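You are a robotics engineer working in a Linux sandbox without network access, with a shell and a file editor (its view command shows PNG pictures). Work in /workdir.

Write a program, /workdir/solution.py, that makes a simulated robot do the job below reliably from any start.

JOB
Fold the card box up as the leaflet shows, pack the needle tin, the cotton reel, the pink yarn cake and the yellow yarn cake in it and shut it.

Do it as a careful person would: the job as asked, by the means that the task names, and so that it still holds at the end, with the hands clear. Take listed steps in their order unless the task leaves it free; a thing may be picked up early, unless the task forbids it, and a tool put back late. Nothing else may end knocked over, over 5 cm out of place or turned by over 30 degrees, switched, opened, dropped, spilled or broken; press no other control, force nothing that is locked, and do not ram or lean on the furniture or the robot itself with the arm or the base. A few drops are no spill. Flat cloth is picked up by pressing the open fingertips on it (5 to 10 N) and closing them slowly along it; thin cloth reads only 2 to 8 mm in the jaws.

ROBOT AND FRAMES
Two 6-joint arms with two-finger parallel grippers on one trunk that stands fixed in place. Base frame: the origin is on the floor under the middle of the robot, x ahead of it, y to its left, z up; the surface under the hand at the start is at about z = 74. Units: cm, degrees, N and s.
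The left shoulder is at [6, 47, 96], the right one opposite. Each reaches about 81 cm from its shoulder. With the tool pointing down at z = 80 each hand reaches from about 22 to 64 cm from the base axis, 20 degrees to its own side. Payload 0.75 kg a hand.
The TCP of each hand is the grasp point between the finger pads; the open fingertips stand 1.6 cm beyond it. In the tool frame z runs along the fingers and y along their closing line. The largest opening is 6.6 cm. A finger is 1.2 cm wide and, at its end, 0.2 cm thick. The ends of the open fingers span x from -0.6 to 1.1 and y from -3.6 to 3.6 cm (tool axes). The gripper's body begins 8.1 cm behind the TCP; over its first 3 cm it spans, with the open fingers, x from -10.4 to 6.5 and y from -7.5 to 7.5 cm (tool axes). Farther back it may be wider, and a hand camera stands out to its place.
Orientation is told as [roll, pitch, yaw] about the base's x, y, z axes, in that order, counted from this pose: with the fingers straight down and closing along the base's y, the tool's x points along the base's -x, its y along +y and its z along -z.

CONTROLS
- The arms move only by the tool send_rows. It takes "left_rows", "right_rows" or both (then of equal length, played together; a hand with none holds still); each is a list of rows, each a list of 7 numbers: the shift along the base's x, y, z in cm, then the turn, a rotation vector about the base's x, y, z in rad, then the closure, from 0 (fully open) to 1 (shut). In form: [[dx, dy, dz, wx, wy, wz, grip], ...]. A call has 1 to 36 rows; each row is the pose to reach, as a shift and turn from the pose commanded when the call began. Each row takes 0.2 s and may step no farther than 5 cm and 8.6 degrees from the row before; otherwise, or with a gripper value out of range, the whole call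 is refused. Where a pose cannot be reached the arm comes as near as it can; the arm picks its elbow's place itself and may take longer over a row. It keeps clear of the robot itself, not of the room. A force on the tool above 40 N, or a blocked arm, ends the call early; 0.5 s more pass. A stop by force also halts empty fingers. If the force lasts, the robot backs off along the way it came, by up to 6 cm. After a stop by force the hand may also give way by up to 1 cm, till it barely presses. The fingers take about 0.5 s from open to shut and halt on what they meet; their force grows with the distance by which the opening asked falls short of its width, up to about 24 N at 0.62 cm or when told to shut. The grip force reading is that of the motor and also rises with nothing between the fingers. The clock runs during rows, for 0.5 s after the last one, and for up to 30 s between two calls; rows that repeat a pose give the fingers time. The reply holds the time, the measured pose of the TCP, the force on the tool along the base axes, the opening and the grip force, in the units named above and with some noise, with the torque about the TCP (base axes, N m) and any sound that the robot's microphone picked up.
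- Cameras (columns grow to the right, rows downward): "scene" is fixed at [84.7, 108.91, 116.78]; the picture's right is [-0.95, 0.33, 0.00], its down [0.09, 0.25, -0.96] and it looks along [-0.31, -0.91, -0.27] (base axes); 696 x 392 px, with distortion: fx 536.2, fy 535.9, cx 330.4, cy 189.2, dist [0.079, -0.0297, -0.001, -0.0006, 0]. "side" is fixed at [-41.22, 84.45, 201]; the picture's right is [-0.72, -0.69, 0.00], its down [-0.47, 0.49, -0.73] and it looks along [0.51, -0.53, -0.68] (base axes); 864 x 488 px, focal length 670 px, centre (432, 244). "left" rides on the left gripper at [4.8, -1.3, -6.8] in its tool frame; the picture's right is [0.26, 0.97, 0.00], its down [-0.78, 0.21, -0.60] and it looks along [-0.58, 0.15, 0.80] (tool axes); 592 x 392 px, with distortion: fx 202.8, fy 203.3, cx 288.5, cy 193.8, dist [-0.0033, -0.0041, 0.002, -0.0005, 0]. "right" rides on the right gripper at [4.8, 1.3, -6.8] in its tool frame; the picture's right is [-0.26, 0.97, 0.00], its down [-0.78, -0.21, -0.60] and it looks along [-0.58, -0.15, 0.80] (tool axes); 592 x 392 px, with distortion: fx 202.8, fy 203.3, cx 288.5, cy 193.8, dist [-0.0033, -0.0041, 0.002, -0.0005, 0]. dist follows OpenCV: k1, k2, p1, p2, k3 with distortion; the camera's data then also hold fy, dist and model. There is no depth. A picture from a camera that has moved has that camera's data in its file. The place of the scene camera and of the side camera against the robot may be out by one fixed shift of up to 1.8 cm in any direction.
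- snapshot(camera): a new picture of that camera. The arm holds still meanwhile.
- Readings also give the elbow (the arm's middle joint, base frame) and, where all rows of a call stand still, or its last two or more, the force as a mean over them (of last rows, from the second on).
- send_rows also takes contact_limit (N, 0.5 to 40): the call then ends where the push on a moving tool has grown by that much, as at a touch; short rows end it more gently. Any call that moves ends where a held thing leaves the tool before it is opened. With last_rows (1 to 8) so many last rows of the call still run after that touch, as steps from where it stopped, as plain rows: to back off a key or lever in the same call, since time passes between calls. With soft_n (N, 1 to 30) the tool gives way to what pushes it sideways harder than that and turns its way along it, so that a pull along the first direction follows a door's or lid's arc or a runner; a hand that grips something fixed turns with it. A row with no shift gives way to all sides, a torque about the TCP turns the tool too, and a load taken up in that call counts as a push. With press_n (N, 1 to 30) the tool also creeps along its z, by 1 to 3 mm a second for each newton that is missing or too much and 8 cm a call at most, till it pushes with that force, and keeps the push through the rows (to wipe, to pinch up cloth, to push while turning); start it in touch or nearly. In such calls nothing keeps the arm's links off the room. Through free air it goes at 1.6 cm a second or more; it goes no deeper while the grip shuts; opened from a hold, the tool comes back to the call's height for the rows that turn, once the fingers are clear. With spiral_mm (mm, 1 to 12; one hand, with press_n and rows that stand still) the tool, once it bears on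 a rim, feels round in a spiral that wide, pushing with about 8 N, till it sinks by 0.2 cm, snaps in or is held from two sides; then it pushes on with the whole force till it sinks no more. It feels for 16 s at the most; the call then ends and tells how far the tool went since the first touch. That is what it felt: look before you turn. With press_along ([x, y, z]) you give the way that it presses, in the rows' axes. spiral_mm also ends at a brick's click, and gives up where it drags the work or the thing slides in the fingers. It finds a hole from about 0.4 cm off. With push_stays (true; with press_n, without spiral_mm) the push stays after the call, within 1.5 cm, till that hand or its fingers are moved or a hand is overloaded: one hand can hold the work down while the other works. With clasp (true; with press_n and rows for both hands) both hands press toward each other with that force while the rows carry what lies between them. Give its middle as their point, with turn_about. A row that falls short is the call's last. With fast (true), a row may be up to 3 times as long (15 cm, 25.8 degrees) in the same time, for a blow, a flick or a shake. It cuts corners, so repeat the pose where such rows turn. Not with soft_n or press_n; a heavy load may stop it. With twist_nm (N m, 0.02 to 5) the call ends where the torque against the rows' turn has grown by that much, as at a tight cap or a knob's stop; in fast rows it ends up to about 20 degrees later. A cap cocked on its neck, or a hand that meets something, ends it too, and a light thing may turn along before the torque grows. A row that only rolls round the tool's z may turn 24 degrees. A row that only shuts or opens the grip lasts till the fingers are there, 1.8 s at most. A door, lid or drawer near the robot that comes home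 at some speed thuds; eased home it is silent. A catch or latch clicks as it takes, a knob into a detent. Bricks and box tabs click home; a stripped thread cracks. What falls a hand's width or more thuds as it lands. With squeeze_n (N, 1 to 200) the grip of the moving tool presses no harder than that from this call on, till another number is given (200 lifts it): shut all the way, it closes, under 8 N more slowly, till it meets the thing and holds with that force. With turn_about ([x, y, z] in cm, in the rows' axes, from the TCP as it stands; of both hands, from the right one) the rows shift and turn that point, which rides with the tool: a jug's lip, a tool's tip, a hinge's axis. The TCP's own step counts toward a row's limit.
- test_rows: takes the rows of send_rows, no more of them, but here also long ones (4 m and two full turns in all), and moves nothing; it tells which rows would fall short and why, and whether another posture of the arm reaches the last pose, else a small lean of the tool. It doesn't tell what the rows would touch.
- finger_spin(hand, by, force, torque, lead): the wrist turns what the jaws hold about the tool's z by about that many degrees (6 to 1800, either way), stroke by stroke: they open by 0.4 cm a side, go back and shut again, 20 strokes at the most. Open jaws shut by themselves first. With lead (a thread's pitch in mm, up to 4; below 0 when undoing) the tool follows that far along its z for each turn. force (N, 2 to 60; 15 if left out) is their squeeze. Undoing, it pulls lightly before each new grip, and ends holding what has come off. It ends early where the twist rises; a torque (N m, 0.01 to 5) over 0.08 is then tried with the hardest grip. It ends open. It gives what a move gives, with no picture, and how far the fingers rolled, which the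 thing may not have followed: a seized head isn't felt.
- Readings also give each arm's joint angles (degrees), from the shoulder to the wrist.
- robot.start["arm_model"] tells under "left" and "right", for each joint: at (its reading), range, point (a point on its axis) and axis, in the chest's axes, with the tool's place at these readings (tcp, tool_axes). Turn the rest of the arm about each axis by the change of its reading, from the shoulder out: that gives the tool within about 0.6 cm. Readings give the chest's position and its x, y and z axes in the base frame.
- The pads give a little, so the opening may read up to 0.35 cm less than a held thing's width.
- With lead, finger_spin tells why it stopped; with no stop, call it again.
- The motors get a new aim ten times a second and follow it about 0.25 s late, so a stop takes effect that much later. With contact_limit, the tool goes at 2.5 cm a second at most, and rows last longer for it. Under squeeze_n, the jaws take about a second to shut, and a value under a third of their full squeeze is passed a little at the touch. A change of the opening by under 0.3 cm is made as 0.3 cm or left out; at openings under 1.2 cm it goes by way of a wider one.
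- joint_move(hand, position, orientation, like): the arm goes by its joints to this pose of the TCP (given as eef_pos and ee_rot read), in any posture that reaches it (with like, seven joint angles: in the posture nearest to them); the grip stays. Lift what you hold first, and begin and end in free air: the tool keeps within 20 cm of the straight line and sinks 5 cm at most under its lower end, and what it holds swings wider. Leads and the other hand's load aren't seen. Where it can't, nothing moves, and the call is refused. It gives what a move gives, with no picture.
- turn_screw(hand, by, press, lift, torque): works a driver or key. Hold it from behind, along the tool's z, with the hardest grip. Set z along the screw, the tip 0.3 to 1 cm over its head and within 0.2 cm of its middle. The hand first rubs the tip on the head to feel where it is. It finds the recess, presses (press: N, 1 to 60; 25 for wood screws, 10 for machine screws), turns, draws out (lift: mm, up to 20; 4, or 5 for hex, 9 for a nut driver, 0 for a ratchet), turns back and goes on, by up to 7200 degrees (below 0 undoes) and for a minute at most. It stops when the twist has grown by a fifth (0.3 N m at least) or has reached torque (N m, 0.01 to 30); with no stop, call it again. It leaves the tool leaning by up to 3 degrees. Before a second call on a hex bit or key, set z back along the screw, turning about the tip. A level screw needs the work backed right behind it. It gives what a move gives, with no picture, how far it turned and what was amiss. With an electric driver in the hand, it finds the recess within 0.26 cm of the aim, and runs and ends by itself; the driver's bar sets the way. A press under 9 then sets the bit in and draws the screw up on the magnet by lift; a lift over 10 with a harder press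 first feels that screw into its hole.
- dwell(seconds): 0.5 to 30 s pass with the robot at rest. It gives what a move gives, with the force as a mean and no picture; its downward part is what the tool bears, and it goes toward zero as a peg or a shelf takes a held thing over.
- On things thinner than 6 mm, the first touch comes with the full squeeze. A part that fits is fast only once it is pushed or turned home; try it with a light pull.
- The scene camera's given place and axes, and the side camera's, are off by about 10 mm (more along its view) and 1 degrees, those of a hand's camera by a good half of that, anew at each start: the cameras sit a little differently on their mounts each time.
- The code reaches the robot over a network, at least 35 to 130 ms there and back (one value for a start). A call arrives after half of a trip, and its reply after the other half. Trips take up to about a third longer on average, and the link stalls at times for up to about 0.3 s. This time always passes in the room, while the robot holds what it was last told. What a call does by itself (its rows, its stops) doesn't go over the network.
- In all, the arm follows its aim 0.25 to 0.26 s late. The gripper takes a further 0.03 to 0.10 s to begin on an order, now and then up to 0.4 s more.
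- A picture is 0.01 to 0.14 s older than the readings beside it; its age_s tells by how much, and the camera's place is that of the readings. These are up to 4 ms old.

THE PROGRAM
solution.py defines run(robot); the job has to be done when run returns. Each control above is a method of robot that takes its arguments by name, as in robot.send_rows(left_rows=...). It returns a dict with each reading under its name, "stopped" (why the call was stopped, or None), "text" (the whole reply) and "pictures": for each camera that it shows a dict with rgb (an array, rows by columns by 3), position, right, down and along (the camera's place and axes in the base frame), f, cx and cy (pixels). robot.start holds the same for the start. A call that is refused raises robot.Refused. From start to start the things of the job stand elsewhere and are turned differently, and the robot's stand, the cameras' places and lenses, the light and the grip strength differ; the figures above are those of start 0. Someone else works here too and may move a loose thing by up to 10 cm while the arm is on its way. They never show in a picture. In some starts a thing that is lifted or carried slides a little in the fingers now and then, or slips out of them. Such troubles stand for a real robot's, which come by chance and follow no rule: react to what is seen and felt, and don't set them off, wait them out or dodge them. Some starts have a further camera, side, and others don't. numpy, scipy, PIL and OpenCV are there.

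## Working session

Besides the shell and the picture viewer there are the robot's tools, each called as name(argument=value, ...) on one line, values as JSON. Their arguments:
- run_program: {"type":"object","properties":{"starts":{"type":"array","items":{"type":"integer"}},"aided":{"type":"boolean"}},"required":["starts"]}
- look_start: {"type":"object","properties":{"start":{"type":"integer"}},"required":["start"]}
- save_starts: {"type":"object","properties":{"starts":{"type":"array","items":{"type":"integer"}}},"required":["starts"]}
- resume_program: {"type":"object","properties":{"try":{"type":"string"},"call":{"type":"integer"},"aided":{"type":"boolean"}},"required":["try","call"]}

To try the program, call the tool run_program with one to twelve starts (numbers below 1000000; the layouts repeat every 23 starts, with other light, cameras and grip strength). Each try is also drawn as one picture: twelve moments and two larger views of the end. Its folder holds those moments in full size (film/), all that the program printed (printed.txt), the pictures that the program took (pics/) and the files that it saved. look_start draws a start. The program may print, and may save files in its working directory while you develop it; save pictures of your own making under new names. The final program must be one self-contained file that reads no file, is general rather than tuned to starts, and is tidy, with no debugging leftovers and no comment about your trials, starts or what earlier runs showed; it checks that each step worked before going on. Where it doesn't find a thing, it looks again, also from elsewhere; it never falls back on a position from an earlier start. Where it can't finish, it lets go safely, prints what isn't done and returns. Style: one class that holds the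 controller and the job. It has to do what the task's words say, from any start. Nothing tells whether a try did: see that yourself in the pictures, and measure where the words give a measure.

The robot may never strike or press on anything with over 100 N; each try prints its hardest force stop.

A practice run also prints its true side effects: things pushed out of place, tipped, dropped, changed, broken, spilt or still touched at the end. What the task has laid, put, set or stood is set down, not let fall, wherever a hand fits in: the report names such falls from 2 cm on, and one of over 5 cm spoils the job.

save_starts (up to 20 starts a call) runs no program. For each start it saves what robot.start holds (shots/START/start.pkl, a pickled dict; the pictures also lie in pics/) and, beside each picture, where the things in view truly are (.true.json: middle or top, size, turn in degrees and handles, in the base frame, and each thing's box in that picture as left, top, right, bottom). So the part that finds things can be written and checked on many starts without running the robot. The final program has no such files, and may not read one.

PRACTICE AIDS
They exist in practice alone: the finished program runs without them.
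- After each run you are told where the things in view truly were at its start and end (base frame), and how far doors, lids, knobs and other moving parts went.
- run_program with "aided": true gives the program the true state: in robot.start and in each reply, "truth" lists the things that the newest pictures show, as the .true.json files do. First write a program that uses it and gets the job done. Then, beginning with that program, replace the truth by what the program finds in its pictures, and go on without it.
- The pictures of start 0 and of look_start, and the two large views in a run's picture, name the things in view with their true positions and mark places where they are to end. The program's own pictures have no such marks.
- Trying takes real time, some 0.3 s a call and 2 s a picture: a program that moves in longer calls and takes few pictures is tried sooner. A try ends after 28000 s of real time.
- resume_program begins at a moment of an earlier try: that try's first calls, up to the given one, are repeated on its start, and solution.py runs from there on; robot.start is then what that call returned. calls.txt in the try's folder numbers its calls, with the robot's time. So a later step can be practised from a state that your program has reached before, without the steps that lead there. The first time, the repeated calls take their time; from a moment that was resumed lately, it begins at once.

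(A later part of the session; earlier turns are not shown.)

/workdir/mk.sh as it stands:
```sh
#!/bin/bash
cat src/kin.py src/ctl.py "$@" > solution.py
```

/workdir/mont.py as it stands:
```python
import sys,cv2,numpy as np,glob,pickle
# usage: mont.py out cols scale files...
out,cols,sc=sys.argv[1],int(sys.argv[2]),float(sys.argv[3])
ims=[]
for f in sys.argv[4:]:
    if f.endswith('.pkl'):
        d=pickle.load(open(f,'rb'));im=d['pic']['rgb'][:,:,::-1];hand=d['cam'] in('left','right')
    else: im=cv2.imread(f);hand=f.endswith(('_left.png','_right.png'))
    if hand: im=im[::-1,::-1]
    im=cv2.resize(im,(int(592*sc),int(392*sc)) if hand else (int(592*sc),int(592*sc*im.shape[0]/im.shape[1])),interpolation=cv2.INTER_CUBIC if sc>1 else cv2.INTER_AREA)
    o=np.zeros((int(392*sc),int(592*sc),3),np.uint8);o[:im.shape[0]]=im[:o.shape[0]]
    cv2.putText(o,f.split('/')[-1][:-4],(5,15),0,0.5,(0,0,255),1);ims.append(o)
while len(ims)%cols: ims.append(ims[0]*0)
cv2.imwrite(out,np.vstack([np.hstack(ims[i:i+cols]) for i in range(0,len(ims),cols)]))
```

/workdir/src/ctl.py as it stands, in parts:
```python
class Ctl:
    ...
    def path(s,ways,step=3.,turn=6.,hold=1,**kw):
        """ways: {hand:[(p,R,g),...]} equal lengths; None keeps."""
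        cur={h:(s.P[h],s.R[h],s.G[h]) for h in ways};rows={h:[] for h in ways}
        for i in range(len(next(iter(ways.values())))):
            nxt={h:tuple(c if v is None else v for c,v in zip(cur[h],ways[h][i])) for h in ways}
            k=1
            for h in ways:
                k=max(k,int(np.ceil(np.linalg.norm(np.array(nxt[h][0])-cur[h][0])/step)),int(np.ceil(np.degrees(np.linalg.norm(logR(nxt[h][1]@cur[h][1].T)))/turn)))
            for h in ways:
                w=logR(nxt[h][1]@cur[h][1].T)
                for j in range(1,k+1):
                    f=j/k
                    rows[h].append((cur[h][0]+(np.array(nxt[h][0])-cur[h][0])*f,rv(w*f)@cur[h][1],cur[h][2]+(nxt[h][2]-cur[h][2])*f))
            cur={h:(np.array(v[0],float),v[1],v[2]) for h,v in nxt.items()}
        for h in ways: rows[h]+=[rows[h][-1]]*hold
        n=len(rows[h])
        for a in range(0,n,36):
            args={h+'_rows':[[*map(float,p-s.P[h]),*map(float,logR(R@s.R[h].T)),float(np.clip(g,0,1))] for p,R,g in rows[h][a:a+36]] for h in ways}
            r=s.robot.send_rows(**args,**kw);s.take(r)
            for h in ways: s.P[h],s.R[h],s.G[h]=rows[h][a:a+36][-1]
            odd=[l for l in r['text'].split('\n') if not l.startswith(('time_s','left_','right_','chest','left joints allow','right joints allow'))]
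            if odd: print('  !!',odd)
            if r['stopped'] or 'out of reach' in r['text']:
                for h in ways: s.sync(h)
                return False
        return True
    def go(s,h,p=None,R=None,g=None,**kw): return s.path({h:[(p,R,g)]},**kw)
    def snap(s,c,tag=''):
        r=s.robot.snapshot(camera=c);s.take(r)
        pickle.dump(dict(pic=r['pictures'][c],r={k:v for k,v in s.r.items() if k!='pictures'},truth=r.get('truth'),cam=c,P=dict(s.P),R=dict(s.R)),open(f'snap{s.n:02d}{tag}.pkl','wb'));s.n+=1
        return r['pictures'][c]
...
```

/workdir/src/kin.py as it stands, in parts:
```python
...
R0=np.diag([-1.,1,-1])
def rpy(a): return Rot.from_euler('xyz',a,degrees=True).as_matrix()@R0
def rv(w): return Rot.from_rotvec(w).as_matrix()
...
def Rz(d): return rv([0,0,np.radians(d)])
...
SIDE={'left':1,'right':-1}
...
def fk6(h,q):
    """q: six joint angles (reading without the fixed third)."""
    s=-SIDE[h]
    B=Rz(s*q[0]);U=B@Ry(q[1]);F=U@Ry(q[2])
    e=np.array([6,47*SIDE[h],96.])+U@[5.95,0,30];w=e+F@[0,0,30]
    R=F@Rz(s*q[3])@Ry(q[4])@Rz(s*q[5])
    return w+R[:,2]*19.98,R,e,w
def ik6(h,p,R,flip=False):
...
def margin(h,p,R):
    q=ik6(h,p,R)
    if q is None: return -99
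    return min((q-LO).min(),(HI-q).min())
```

run_program(starts=[5], aided=true)

```text
start 5: the program ran to its end; ended at 65 s after 64 calls; force stops 3, the hardest at 40 N; side effects: none; picture: runs/005_start5/film.png
truly, at the start (base frame, cm): card box middle [39.2, -5.4, 74.1], turned 1.0 degrees; needle tin middle [43.2, -33.1, 74.9], turned -23.0 degrees; card box inside top [39.2, -5.3, 74.3], turned 1.0 degrees; cotton reel middle [59.0, -24.3, 75.1], turned -43.0 degrees; pink yarn cake middle [40.4, 35.3, 75.2], turned -104.0 degrees; yellow yarn cake middle [54.2, 32.4, 75.2], turned 89.0 degrees; card box front wall middle [39.4, -16.8, 74.1], turned to -0.0 degrees (shut 90.0, open 0.0); card box wall top middle [39.4, -19.8, 74.1], turned to -0.0 degrees (shut 90.0, open 0.0); card box inner wall middle [39.5, -22.7, 74.1], turned to -0.0 degrees (shut 90.0, open 0.0); card box left front ear middle [28.6, -16.9, 74.1], turned to -0.0 degrees (shut 90.0, open 0.0); card box right front ear middle [50.2, -16.5, 74.1], turned to -0.0 degrees (shut 90.0, open 0.0); card box left side middle [28.4, -5.6, 74.1], turned to -0.0 degrees (shut 90.0, open 0.0); card box right side middle [50.0, -5.3, 74.1], turned to -0.0 degrees (shut 90.0, open 0.0); card box left lid wing middle [29.1, 16.9, 74.1], turned to 0.0 degrees (shut 90.0, open 0.0); card box lid middle [38.9, 16.7, 74.1], turned to 0.0 degrees (shut 90.0, open 0.0); card box left back ear middle [28.2, 5.6, 74.1], turned to 0.0 degrees (shut 90.0, open 0.0)
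truly, at the end (base frame, cm): card box middle [40.0, -5.6, 74.2], turned 1.0 degrees; needle tin middle [43.2, -33.1, 74.9], turned -23.0 degrees; card box inside top [40.0, -5.4, 74.3], turned 1.0 degrees; cotton reel middle [59.0, -24.3, 75.1], turned -43.0 degrees; pink yarn cake middle [40.4, 35.3, 75.2], turned -104.0 degrees; yellow yarn cake middle [54.2, 32.4, 75.2], turned 89.0 degrees; card box lid flap middle [39.5, 26.9, 74.2], turned to 0.1 degrees (shut 90.0, open 0.0); card box inner wall middle [40.3, -22.8, 74.2], turned to -0.0 degrees (shut 90.0, open 0.0); card box left front ear middle [29.4, -17.0, 74.2], turned to 0.0 degrees (shut 90.0, open 0.0); card box left lid wing middle [29.9, 16.7, 74.2], turned to 0.4 degrees (shut 90.0, open 0.0); card box wall top middle [40.2, -19.9, 74.2], turned to -0.0 degrees (shut 90.0, open 0.0); card box lid middle [39.6, 16.6, 74.1], turned to 0.0 degrees (shut 90.0, open 0.0); card box front wall middle [40.2, -16.9, 74.2], turned to 0.0 degrees (shut 90.0, open 0.0); card box right lid wing middle [49.4, 17.1, 74.2], turned to 0.2 degrees (shut 90.0, open 0.0); card box left side middle [29.2, -5.7, 74.2], turned to 0.1 degrees (shut 90.0, open 0.0); card box left back ear middle [29.0, 5.5, 74.2], turned to 0.0 degrees (shut 90.0, open 0.0)
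truly, parts that move: card box front wall turns from 90 (shut) to 0 (open) degrees: -0 at the start, -0 to -0 on the way, 0 at the end; card box wall top turns from 90 (shut) to 0 (open) degrees: -0 at the start, -0 to -0 on the way, -0 at the end; card box inner wall turns from 90 (shut) to 0 (open) degrees: -0 at the start, -0 to -0 on the way, -0 at the end; card box left front ear turns from 90 (shut) to 0 (open) degrees: -0 at the start, -0 to -0 on the way, 0 at the end; card box right front ear turns from 90 (shut) to 0 (open) degrees: -0 at the start, -0 to -0 on the way, 0 at the end; card box left side turns from 90 (shut) to 0 (open) degrees: -0 at the start, -0 to 0.1 on the way, 0.1 at the end; card box right side turns from 90 (shut) to 0 (open) degrees: -0 at the start, -0 to -0 on the way, 0 at the end; card box left lid wing turns from 90 (shut) to 0 (open) degrees: 0 at the start, 0 to 0.4 on the way, 0.4 at the end
      left cmd [38.  14.  76.5] err [-0.14  0.29  0.53] rot [-0.5 -0.7  0.1] F [-0.35, 1.31, 3.15] open 0.0 25.0
  !! ['stops so far: 1, the hardest at 40 N']
      left cmd [38. 14. 76.] err [-0.14  0.27  0.59] rot [-0.5 -0.8  0.1] F [0.38, 0.67, 3.19] open 0.0 25.8
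  !! ['stops so far: 1, the hardest at 40 N']
      left cmd [38.  14.  75.5] err [-0.15  0.25  0.56] rot [-0.5 -0.7  0.1] F [-0.16, 0.81, 3.25] open 0.0 25.5
  !! ['stops so far: 1, the hardest at 40 N']
      left cmd [38. 14. 75.] err [-0.14  0.25  0.92] rot [-0.5 -0.8  0.1] F [-1.17, 2.6, 9.12] open 0.0 26.6
  !! ['stops so far: 1, the hardest at 40 N']
      left cmd [38.  14.  74.5] err [-0.13  0.24  1.41] rot [-0.6 -0.9  0.1] F [-4.6, 6.02, 17.85] open 0.0 25.8
  !! ['stops so far: 1, the hardest at 40 N']
      left cmd [38. 14. 74.] err [-0.03  0.14  1.91] rot [-0.8 -1.1  0.1] F [-5.7, 6.99, 24.18] open 0.0 25.8
  !! ['stops so far: 1, the hardest at 40 N']
      left cmd [38.  14.  73.5] err [0.01 0.08 2.4 ] rot [-1.  -1.3  0.1] F [-10.84, 11.89, 31.14] open 0.0 26.1
  !! ['stops so far: 2, the hardest at 40 N', 'stopped in row 3 (left hand): the force on the tool passed its limit at 40 N (the readings are from after the stop); the commanded pose is now the measured one']
      left cmd [38.08 13.92 75.96] err [0. 0. 0.] rot [0. 0. 0.] F [-11.54, 12.67, 34.76] open 0.0 0.0
  !! ['stops so far: 3, the hardest at 40 N', 'stopped in row 3 (left hand): the force on the tool passed its limit at 40 N (the readings are from after the stop); the commanded pose is now the measured one']
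      left cmd [38.58 13.37 75.92] err [0. 0. 0.] rot [0. 0. 0.] F [-10.82, 11.4, 33.81] open 0.01 0.6
  !! ['stops so far: 3, the hardest at 40 N']
      left cmd [38. 14. 74.] err [ 0.62 -0.65  1.9 ] rot [-1.6 -1.5  0. ] F [-1.75, 1.83, 21.63] open 0.03 1.4
  !! ['stops so far: 3, the hardest at 40 N']
      left cmd [38. 14. 75.] err [ 0.6  -0.63  0.92] rot [-1.6 -1.5  0. ] F [2.87, -2.81, 7.87] open 0.0 0.3
  !! ['stops so far: 3, the hardest at 40 N']
      left cmd [38. 14. 76.] err [ 0.2  -0.21 -0.07] rot [-0.5 -0.5 -0. ] F [6.49, -6.47, -2.13] open 0.0 0.0
  !! ['stops so far: 3, the hardest at 40 N']
      left cmd [38. 14. 77.] err [-0.05  0.1  -0.58] rot [0.2 0.2 0. ] F [6.15, -5.88, -5.58] open 0.0 0.0
  !! ['stops so far: 3, the hardest at 40 N']
      left cmd [38. 14. 78.] err [-0.12  0.13 -0.69] rot [0.3 0.3 0. ] F [4.44, -4.95, -5.83] open 0.0 0.0
  !! ['stops so far: 3, the hardest at 40 N']
```

```bash
cd /workdir; grep -v "stops so far: ., the hardest at 40 N'\]" runs/005_start5/printed.txt | head -42; sed -i "s/'left joints allow',/'left joints allow','stops so far',/" src/ctl.py; python3 mont.py v/a.png 4 0.8 runs/005_start5/snap*.pkl
```

```text
      left cmd [36. 22. 92.] err [-0.12  0.04  0.54] rot [-0.5 -0.6  0.3] F [0.3, -0.89, 3.34] open 6.59 0.1
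      left cmd [36. 22. 92.] err [-0.17  0.06  0.47] rot [-0.5 -0.4  0.3] F [-1.49, 0.56, 2.13] open 4.61 0.1
      left cmd [36. 22. 92.] err [-0.17  0.08  0.45] rot [-0.4 -0.4  0.3] F [-1.27, 0.72, 1.87] open 2.6 0.0
      left cmd [36. 22. 92.] err [-0.17  0.1   0.43] rot [-0.4 -0.4  0.3] F [0.68, -0.46, 2.36] open 0.99 0.1
      left cmd [36. 22. 92.] err [-0.19  0.12  0.41] rot [-0.3 -0.4  0.3] F [-1.52, 1.65, 1.25] open 0.0 25.8
      right cmd [ 36. -22.  92.] err [-0.11 -0.03 -0.08] rot [-0.1  0.3 -0.2] F [3.03, 3.29, -1.67] open 6.59 0.0
      right cmd [ 36. -22.  92.] err [-0.07 -0.05 -0.06] rot [-0.2  0.2 -0.2] F [4.0, 3.62, -1.15] open 4.61 0.1
      right cmd [ 36. -22.  92.] err [-0.07 -0.06 -0.05] rot [-0.2  0.2 -0.2] F [3.56, 2.77, -1.22] open 2.6 0.1
      right cmd [ 36. -22.  92.] err [-0.06 -0.07 -0.04] rot [-0.2  0.2 -0.2] F [3.25, 2.59, -0.88] open 0.99 0.0
      right cmd [ 36. -22.  92.] err [-0.06 -0.04 -0.04] rot [-0.1  0.2 -0.1] F [4.29, 3.63, -1.07] open 0.0 25.9
      right cmd [ 36. -10.  80.] err [-0.34 -0.48  0.29] rot [-0.2 -0.   0.2] F [-6.08, -7.96, 2.27] open 0.0 25.7
      right cmd [ 36. -10.  78.] err [-0.16 -0.19  0.57] rot [ 0.3 -0.4  0.2] F [-1.43, -1.84, 3.05] open 0.0 25.6
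      right cmd [ 36. -10.  77.] err [-0.12 -0.16  0.59] rot [ 0.3 -0.4  0.2] F [0.25, -0.62, 3.37] open 0.0 26.1
      right cmd [ 36.  -10.   76.5] err [-0.14 -0.18  0.45] rot [ 0.2 -0.3  0.2] F [-0.98, -1.51, 3.6] open 0.0 25.6
      right cmd [ 36. -10.  76.] err [-0.12 -0.15  0.54] rot [ 0.3 -0.4  0.2] F [-0.43, -1.03, 3.26] open 0.0 25.5
      right cmd [ 36.  -10.   75.5] err [-0.11 -0.16  0.56] rot [ 0.3 -0.4  0.2] F [-0.81, -1.14, 3.28] open 0.0 26.4
      right cmd [ 36. -10.  75.] err [-0.1  -0.14  1.02] rot [ 0.3 -0.5  0.2] F [-2.46, -3.47, 10.65] open 0.0 26.1
      right cmd [ 36.  -10.   74.5] err [-0.09 -0.13  1.51] rot [ 0.4 -0.5  0.2] F [-5.59, -6.84, 17.83] open 0.0 25.3
      right cmd [ 36. -10.  74.] err [-0.04 -0.07  1.97] rot [ 0.5 -0.6  0.2] F [-8.81, -11.0, 25.51] open 0.0 25.4
      right cmd [ 36.  -10.   73.5] err [0.07 0.07 2.49] rot [ 0.9 -0.9  0.2] F [-10.74, -13.75, 30.85] open 0.0 25.0
  !! ['stops so far: 1, the hardest at 40 N', 'stopped in row 3 (right hand): the force on the tool passed its limit at 40 N (the readings are from after the stop); the commanded pose is now the measured one']
      right cmd [36.11 -9.76 76.02] err [0. 0. 0.] rot [0. 0. 0.] F [-12.76, -16.84, 35.17] open 0.0 0.0
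      right cmd [ 36. -10.  73.] err [0.52 0.74 2.99] rot [ 1.4 -1.2  0. ] F [-7.17, -8.2, 34.45] open 0.06 2.3
      right cmd [ 36. -10.  74.] err [0.51 0.75 2.  ] rot [ 1.4 -1.2  0. ] F [-4.84, -5.26, 22.0] open 0.07 2.3
      right cmd [ 36. -10.  75.] err [0.5  0.7  1.02] rot [ 1.3 -1.1  0. ] F [2.2, 3.17, 7.67] open 0.0 0.0
      right cmd [ 36. -10.  76.] err [0.22 0.33 0.  ] rot [ 0.4 -0.4  0. ] F [6.44, 8.18, -0.89] open 0.0 0.0
      right cmd [ 36. -10.  77.] err [-0.14 -0.14 -0.75] rot [-0.7  0.5 -0. ] F [6.63, 8.75, -5.71] open 0.0 0.1
      right cmd [ 36. -10.  78.] err [-0.18 -0.23 -0.8 ] rot [-0.9  0.7 -0. ] F [4.61, 5.69, -5.66] open 0.0 0.1
      left cmd [38. 14. 80.] err [-0.39  0.55  0.32] rot [-0.1 -0.4  0.1] F [-5.2, 6.25, 1.75] open 0.0 26.0
      left cmd [38. 14. 78.] err [-0.18  0.32  0.61] rot [-0.5 -0.7  0.1] F [-0.56, 1.12, 3.17] open 0.0 25.8
      left cmd [38. 14. 77.] err [-0.13  0.25  0.61] rot [-0.6 -0.8  0.1] F [0.86, -0.25, 3.7] open 0.0 25.7
      left cmd [38.  14.  76.5] err [-0.14  0.29  0.53] rot [-0.5 -0.7  0.1] F [-0.35, 1.31, 3.15] open 0.0 25.0
      left cmd [38. 14. 76.] err [-0.14  0.27  0.59] rot [-0.5 -0.8  0.1] F [0.38, 0.67, 3.19] open 0.0 25.8
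      left cmd [38.  14.  75.5] err [-0.15  0.25  0.56] rot [-0.5 -0.7  0.1] F [-0.16, 0.81, 3.25] open 0.0 25.5
      left cmd [38. 14. 75.] err [-0.14  0.25  0.92] rot [-0.5 -0.8  0.1] F [-1.17, 2.6, 9.12] open 0.0 26.6
      left cmd [38.  14.  74.5] err [-0.13  0.24  1.41] rot [-0.6 -0.9  0.1] F [-4.6, 6.02, 17.85] open 0.0 25.8
      left cmd [38. 14. 74.] err [-0.03  0.14  1.91] rot [-0.8 -1.1  0.1] F [-5.7, 6.99, 24.18] open 0.0 25.8
      left cmd [38.  14.  73.5] err [0.01 0.08 2.4 ] rot [-1.  -1.3  0.1] F [-10.84, 11.89, 31.14] open 0.0 26.1
  !! ['stops so far: 2, the hardest at 40 N', 'stopped in row 3 (left hand): the force on the tool passed its limit at 40 N (the readings are from after the stop); the commanded pose is now the measured one']
      left cmd [38.08 13.92 75.96] err [0. 0. 0.] rot [0. 0. 0.] F [-11.54, 12.67, 34.76] open 0.0 0.0
  !! ['stops so far: 3, the hardest at 40 N', 'stopped in row 3 (left hand): the force on the tool passed its limit at 40 N (the readings are from after the stop); the commanded pose is now the measured one']
      left cmd [38.58 13.37 75.92] err [0. 0. 0.] rot [0. 0. 0.] F [-10.82, 11.4, 33.81] open 0.01 0.6
```

View /workdir/v/a.png

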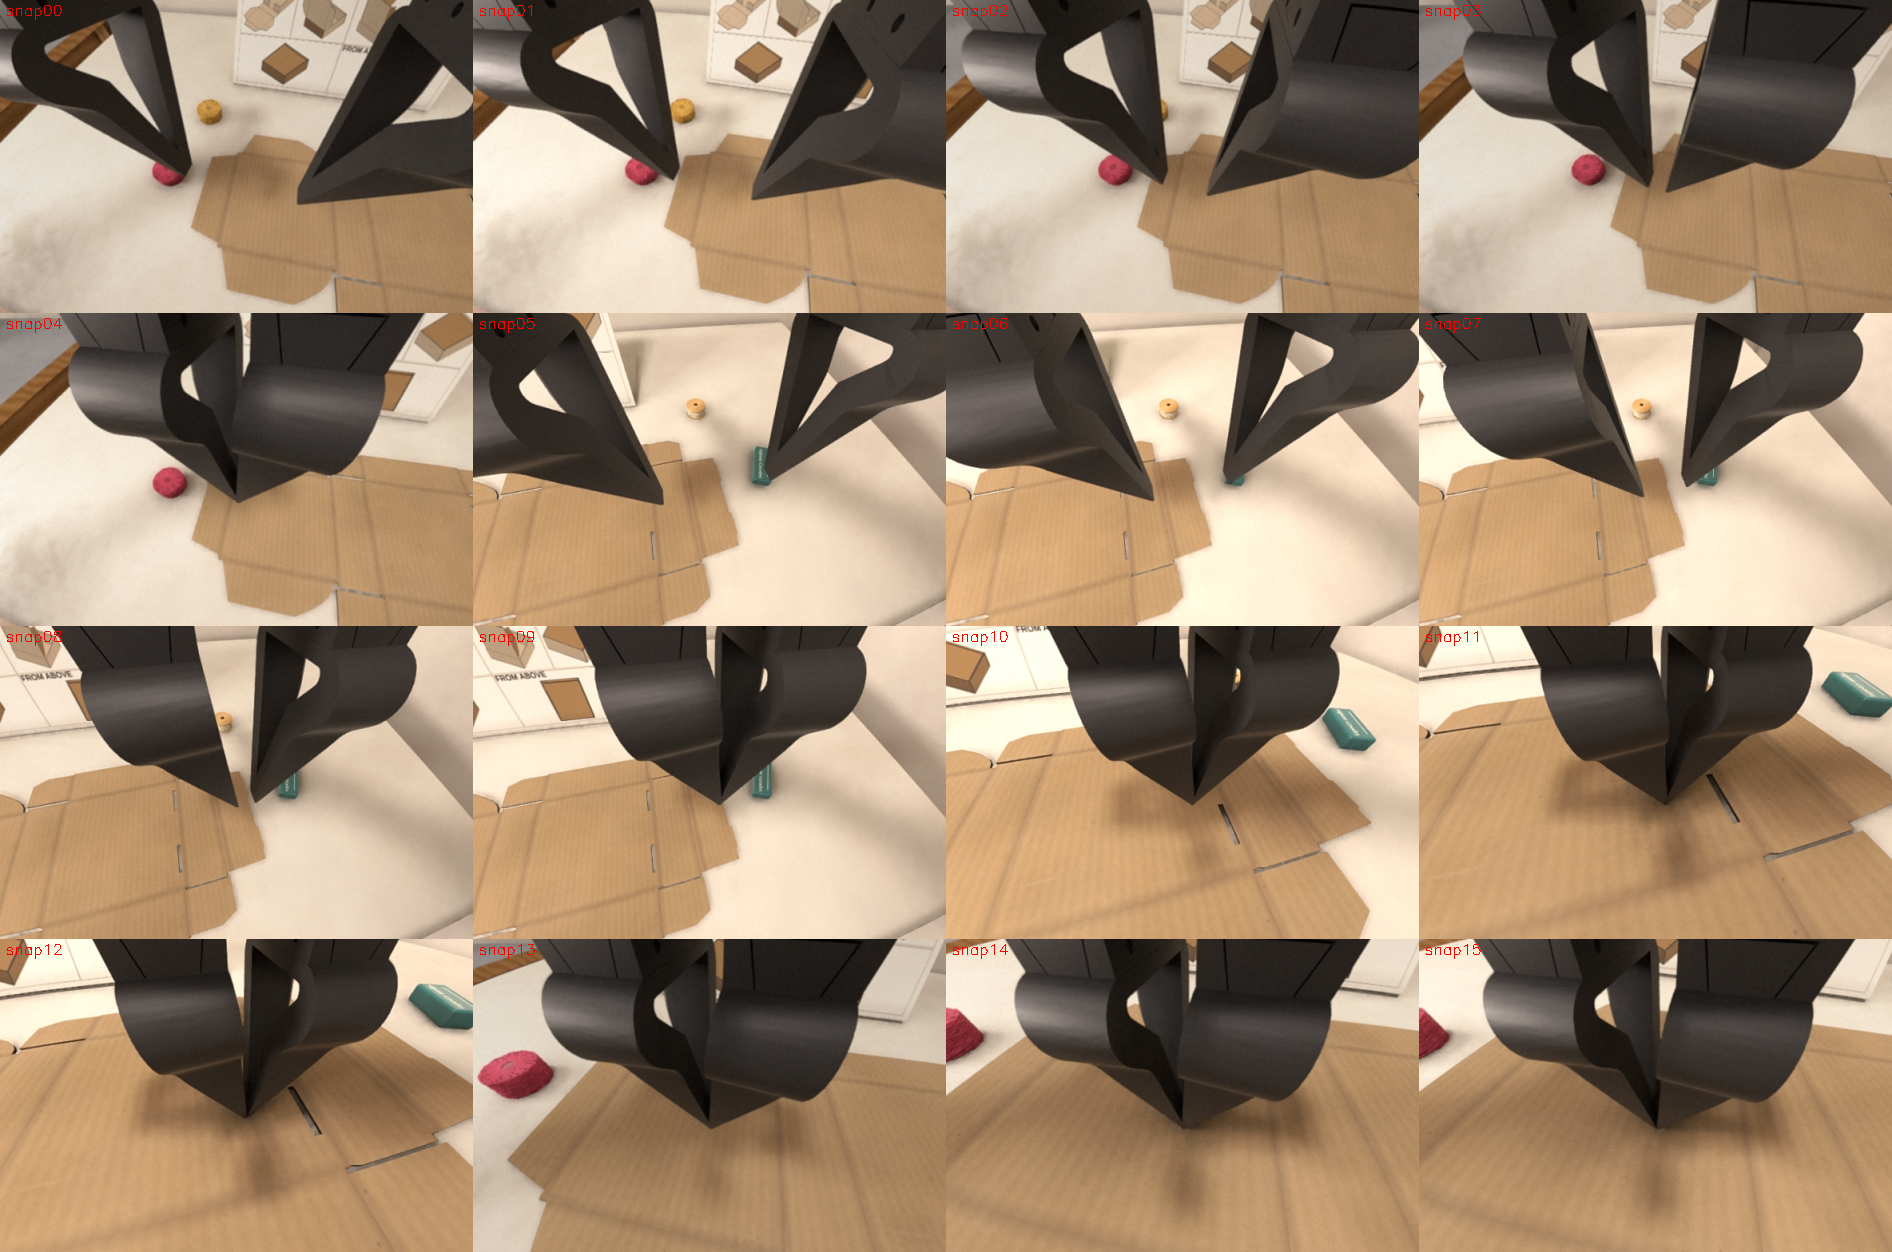

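```bash
cd /workdir; cat > src/e3.py <<'E'
def run(robot):
    c=Ctl(robot);rng=np.random.default_rng(1)
    b=c.T['card box'];ctr=np.array(b['centre']);log=[]
    for h in SIDE: c.go(h,[30,35*SIDE[h],100],rpy([0,0,0]))
    for h in SIDE:
        n=0;qp=ik6(h,c.P[h],c.R[h])
        while n<26:
            p=np.r_[ctr[:2]+[rng.uniform(-10,10),rng.uniform(-10,12)+5*SIDE[h]],rng.uniform(81,92)]
            tilt=rng.uniform(0,50);az=rng.uniform(0,360)
            R=rv(np.radians(tilt)*np.array([np.cos(np.radians(az)),np.sin(np.radians(az)),0]))@Rz(rng.uniform(-110,110)-45*SIDE[h])@R0
            q=ik6(h,p,R)
            if q is None or margin(h,p,R)<6 or q[4]<25 or abs(q[5]-qp[5])>100 or abs(q[3]-qp[3])>60: continue
            a=R@[-0.577,0.153*SIDE[h],0.802]
            if a[2]>-0.72: continue
            if min((p+R@[x,y,-9])[2] for x in(-10.4,6.5) for y in(-7.5,7.5))<79 or (p-R[:,2]*20)[0]>56: continue
            # joint-space route
            qs=[qp+(q-qp)*f for f in np.linspace(0,1,9)[1:]]
            ways=[fk6(h,x)[:2]+(0,) for x in qs]
            if min(w[0][2] for w in ways)<80.5 or max(w[0][0] for w in ways)>54: continue
            c.path({h:ways},hold=2);c.snap(h);n+=1;qp=q
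        c.path({h:[fk6(h,qp+(ik6(h,[30,35*SIDE[h],100],R0)-qp)*f)[:2]+(0,) for f in np.linspace(0,1,9)[1:]]})
E
./mk.sh src/e3.py
```

```text
(no output)
```

run_program(starts=[5,22], aided=true)

```text
start 5: the program ran to its end; ended at 206 s after 108 calls; force stops 0; side effects: none; picture: runs/006_start5/film.png
truly, at the start (base frame, cm): card box middle [39.2, -5.4, 74.1], turned 1.0 degrees; needle tin middle [43.2, -33.1, 74.9], turned -23.0 degrees; card box inside top [39.2, -5.3, 74.3], turned 1.0 degrees; cotton reel middle [59.0, -24.3, 75.1], turned -43.0 degrees; pink yarn cake middle [40.4, 35.3, 75.2], turned -104.0 degrees; yellow yarn cake middle [54.2, 32.4, 75.2], turned 89.0 degrees; card box front wall middle [39.4, -16.8, 74.1], turned to -0.0 degrees (shut 90.0, open 0.0); card box wall top middle [39.4, -19.8, 74.1], turned to -0.0 degrees (shut 90.0, open 0.0); card box inner wall middle [39.5, -22.7, 74.1], turned to -0.0 degrees (shut 90.0, open 0.0); card box left front ear middle [28.6, -16.9, 74.1], turned to -0.0 degrees (shut 90.0, open 0.0); card box right front ear middle [50.2, -16.5, 74.1], turned to -0.0 degrees (shut 90.0, open 0.0); card box left side middle [28.4, -5.6, 74.1], turned to -0.0 degrees (shut 90.0, open 0.0); card box right side middle [50.0, -5.3, 74.1], turned to -0.0 degrees (shut 90.0, open 0.0); card box left lid wing middle [29.1, 16.9, 74.1], turned to 0.0 degrees (shut 90.0, open 0.0); card box lid middle [38.9, 16.7, 74.1], turned to 0.0 degrees (shut 90.0, open 0.0); card box left back ear middle [28.2, 5.6, 74.1], turned to 0.0 degrees (shut 90.0, open 0.0)
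truly, at the end (base frame, cm): card box middle [39.2, -5.4, 74.1], turned 1.0 degrees; needle tin middle [43.2, -33.1, 74.9], turned -23.0 degrees; card box inside top [39.2, -5.3, 74.3], turned 1.0 degrees; cotton reel middle [59.0, -24.3, 75.1], turned -43.0 degrees; pink yarn cake middle [40.4, 35.3, 75.2], turned -104.0 degrees; yellow yarn cake middle [54.2, 32.4, 75.2], turned 89.0 degrees; card box lid flap middle [38.7, 27.0, 74.1], turned to 0.0 degrees (shut 90.0, open 0.0); card box inner wall middle [39.5, -22.7, 74.1], turned to -0.0 degrees (shut 90.0, open 0.0); card box wall top middle [39.4, -19.8, 74.1], turned to -0.0 degrees (shut 90.0, open 0.0); card box left front ear middle [28.6, -16.9, 74.1], turned to -0.0 degrees (shut 90.0, open 0.0); card box left lid wing middle [29.1, 16.9, 74.1], turned to 0.0 degrees (shut 90.0, open 0.0); card box front wall middle [39.4, -16.8, 74.1], turned to -0.0 degrees (shut 90.0, open 0.0); card box lid middle [38.9, 16.7, 74.1], turned to 0.0 degrees (shut 90.0, open 0.0); card box right lid wing middle [48.6, 17.2, 74.1], turned to 0.0 degrees (shut 90.0, open 0.0); card box right front ear middle [50.2, -16.5, 74.1], turned to -0.0 degrees (shut 90.0, open 0.0); card box left side middle [28.4, -5.6, 74.1], turned to -0.0 degrees (shut 90.0, open 0.0)
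truly, parts that move: card box front wall turns from 90 (shut) to 0 (open) degrees: -0 at the start, -0 to -0 on the way, -0 at the end; card box wall top turns from 90 (shut) to 0 (open) degrees: -0 at the start, -0 to -0 on the way, -0 at the end; card box inner wall turns from 90 (shut) to 0 (open) degrees: -0 at the start, -0 to -0 on the way, -0 at the end; card box left front ear turns from 90 (shut) to 0 (open) degrees: -0 at the start, -0 to -0 on the way, -0 at the end; card box right front ear turns from 90 (shut) to 0 (open) degrees: -0 at the start, -0 to -0 on the way, -0 at the end; card box left side turns from 90 (shut) to 0 (open) degrees: -0 at the start, -0 to -0 on the way, -0 at the end; card box right side turns from 90 (shut) to 0 (open) degrees: -0 at the start, -0 to -0 on the way, -0 at the end; card box left lid wing turns from 90 (shut) to 0 (open) degrees: 0 at the start, 0 to 0 on the way, 0 at the end

start 22: the program ran to its end; ended at 222 s after 108 calls; force stops 0; side effects: none; picture: runs/006_start22/film.png
truly, at the start (base frame, cm): card box middle [37.8, -3.7, 74.1], turned 6.0 degrees; needle tin middle [51.7, -31.6, 74.9], turned 37.0 degrees; card box inside top [37.8, -3.5, 74.3], turned 6.0 degrees; cotton reel middle [25.4, -32.7, 75.1], turned 152.0 degrees; pink yarn cake middle [54.2, 33.6, 75.2], turned -103.0 degrees; yellow yarn cake middle [45.9, 42.2, 75.2], turned -101.0 degrees; card box lid middle [35.4, 18.3, 74.1], turned to 0.0 degrees (shut 90.0, open 0.0); card box back wall middle [36.6, 7.6, 74.1], turned to -0.0 degrees (shut 90.0, open 0.0); card box left lid wing middle [25.7, 17.6, 74.1], turned to 0.0 degrees (shut 90.0, open 0.0); card box left back ear middle [25.9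, 6.4, 74.1], turned to 0.0 degrees (shut 90.0, open 0.0); card box right lid wing middle [45.1, 19.7, 74.1], turned to 0.0 degrees (shut 90.0, open 0.0); card box right back ear middle [47.3, 8.7, 74.1], turned to 0.0 degrees (shut 90.0, open 0.0); card box left side middle [27.1, -4.8, 74.1], turned to -0.0 degrees (shut 90.0, open 0.0); card box lid flap middle [34.3, 28.6, 74.1], turned to 0.0 degrees (shut 90.0, open 0.0); card box left front ear middle [28.3, -16.0, 74.1], turned to -0.0 degrees (shut 90.0, open 0.0); card box front wall middle [39.1, -14.9, 74.1], turned to -0.0 degrees (shut 90.0, open 0.0)
truly, at the end (base frame, cm): card box middle [37.8, -3.7, 74.1], turned 6.0 degrees; needle tin middle [51.7, -31.6, 74.9], turned 37.0 degrees; card box inside top [37.8, -3.5, 74.3], turned 6.0 degrees; cotton reel middle [25.4, -32.7, 75.1], turned 152.0 degrees; pink yarn cake middle [54.2, 33.6, 75.2], turned -103.0 degrees; yellow yarn cake middle [45.9, 42.2, 75.2], turned -101.0 degrees; card box lid flap middle [34.3, 28.6, 74.1], turned to 0.0 degrees (shut 90.0, open 0.0); card box inner wall middle [39.7, -20.8, 74.1], turned to -0.0 degrees (shut 90.0, open 0.0); card box lid middle [35.4, 18.3, 74.1], turned to 0.0 degrees (shut 90.0, open 0.0); card box left lid wing middle [25.7, 17.6, 74.1], turned to 0.0 degrees (shut 90.0, open 0.0); card box left front ear middle [28.3, -16.0, 74.1], turned to -0.0 degrees (shut 90.0, open 0.0); card box wall top middle [39.4, -17.9, 74.1], turned to -0.0 degrees (shut 90.0, open 0.0); card box right lid wing middle [45.1, 19.7, 74.1], turned to 0.0 degrees (shut 90.0, open 0.0); card box front wall middle [39.1, -14.9, 74.1], turned to -0.0 degrees (shut 90.0, open 0.0); card box back wall middle [36.6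, 7.6, 74.1], turned to -0.0 degrees (shut 90.0, open 0.0); card box left back ear middle [25.9, 6.4, 74.1], turned to 0.0 degrees (shut 90.0, open 0.0)
truly, parts that move: card box lid turns from 90 (shut) to 0 (open) degrees: 0 at the start, 0 to 0 on the way, 0 at the end; card box back wall turns from 90 (shut) to 0 (open) degrees: -0 at the start, -0 to -0 on the way, -0 at the end; card box left lid wing turns from 90 (shut) to 0 (open) degrees: 0 at the start, 0 to 0 on the way, 0 at the end; card box left back ear turns from 90 (shut) to 0 (open) degrees: 0 at the start, 0 to 0 on the way, 0 at the end; card box right lid wing turns from 90 (shut) to 0 (open) degrees: 0 at the start, 0 to 0 on the way, 0 at the end; card box right back ear turns from 90 (shut) to 0 (open) degrees: 0 at the start, 0 to 0 on the way, 0 at the end; card box left side turns from 90 (shut) to 0 (open) degrees: -0 at the start, -0 to -0 on the way, -0 at the end; card box lid flap turns from 90 (shut) to 0 (open) degrees: 0 at the start, 0 to 0 on the way, 0 at the end
```

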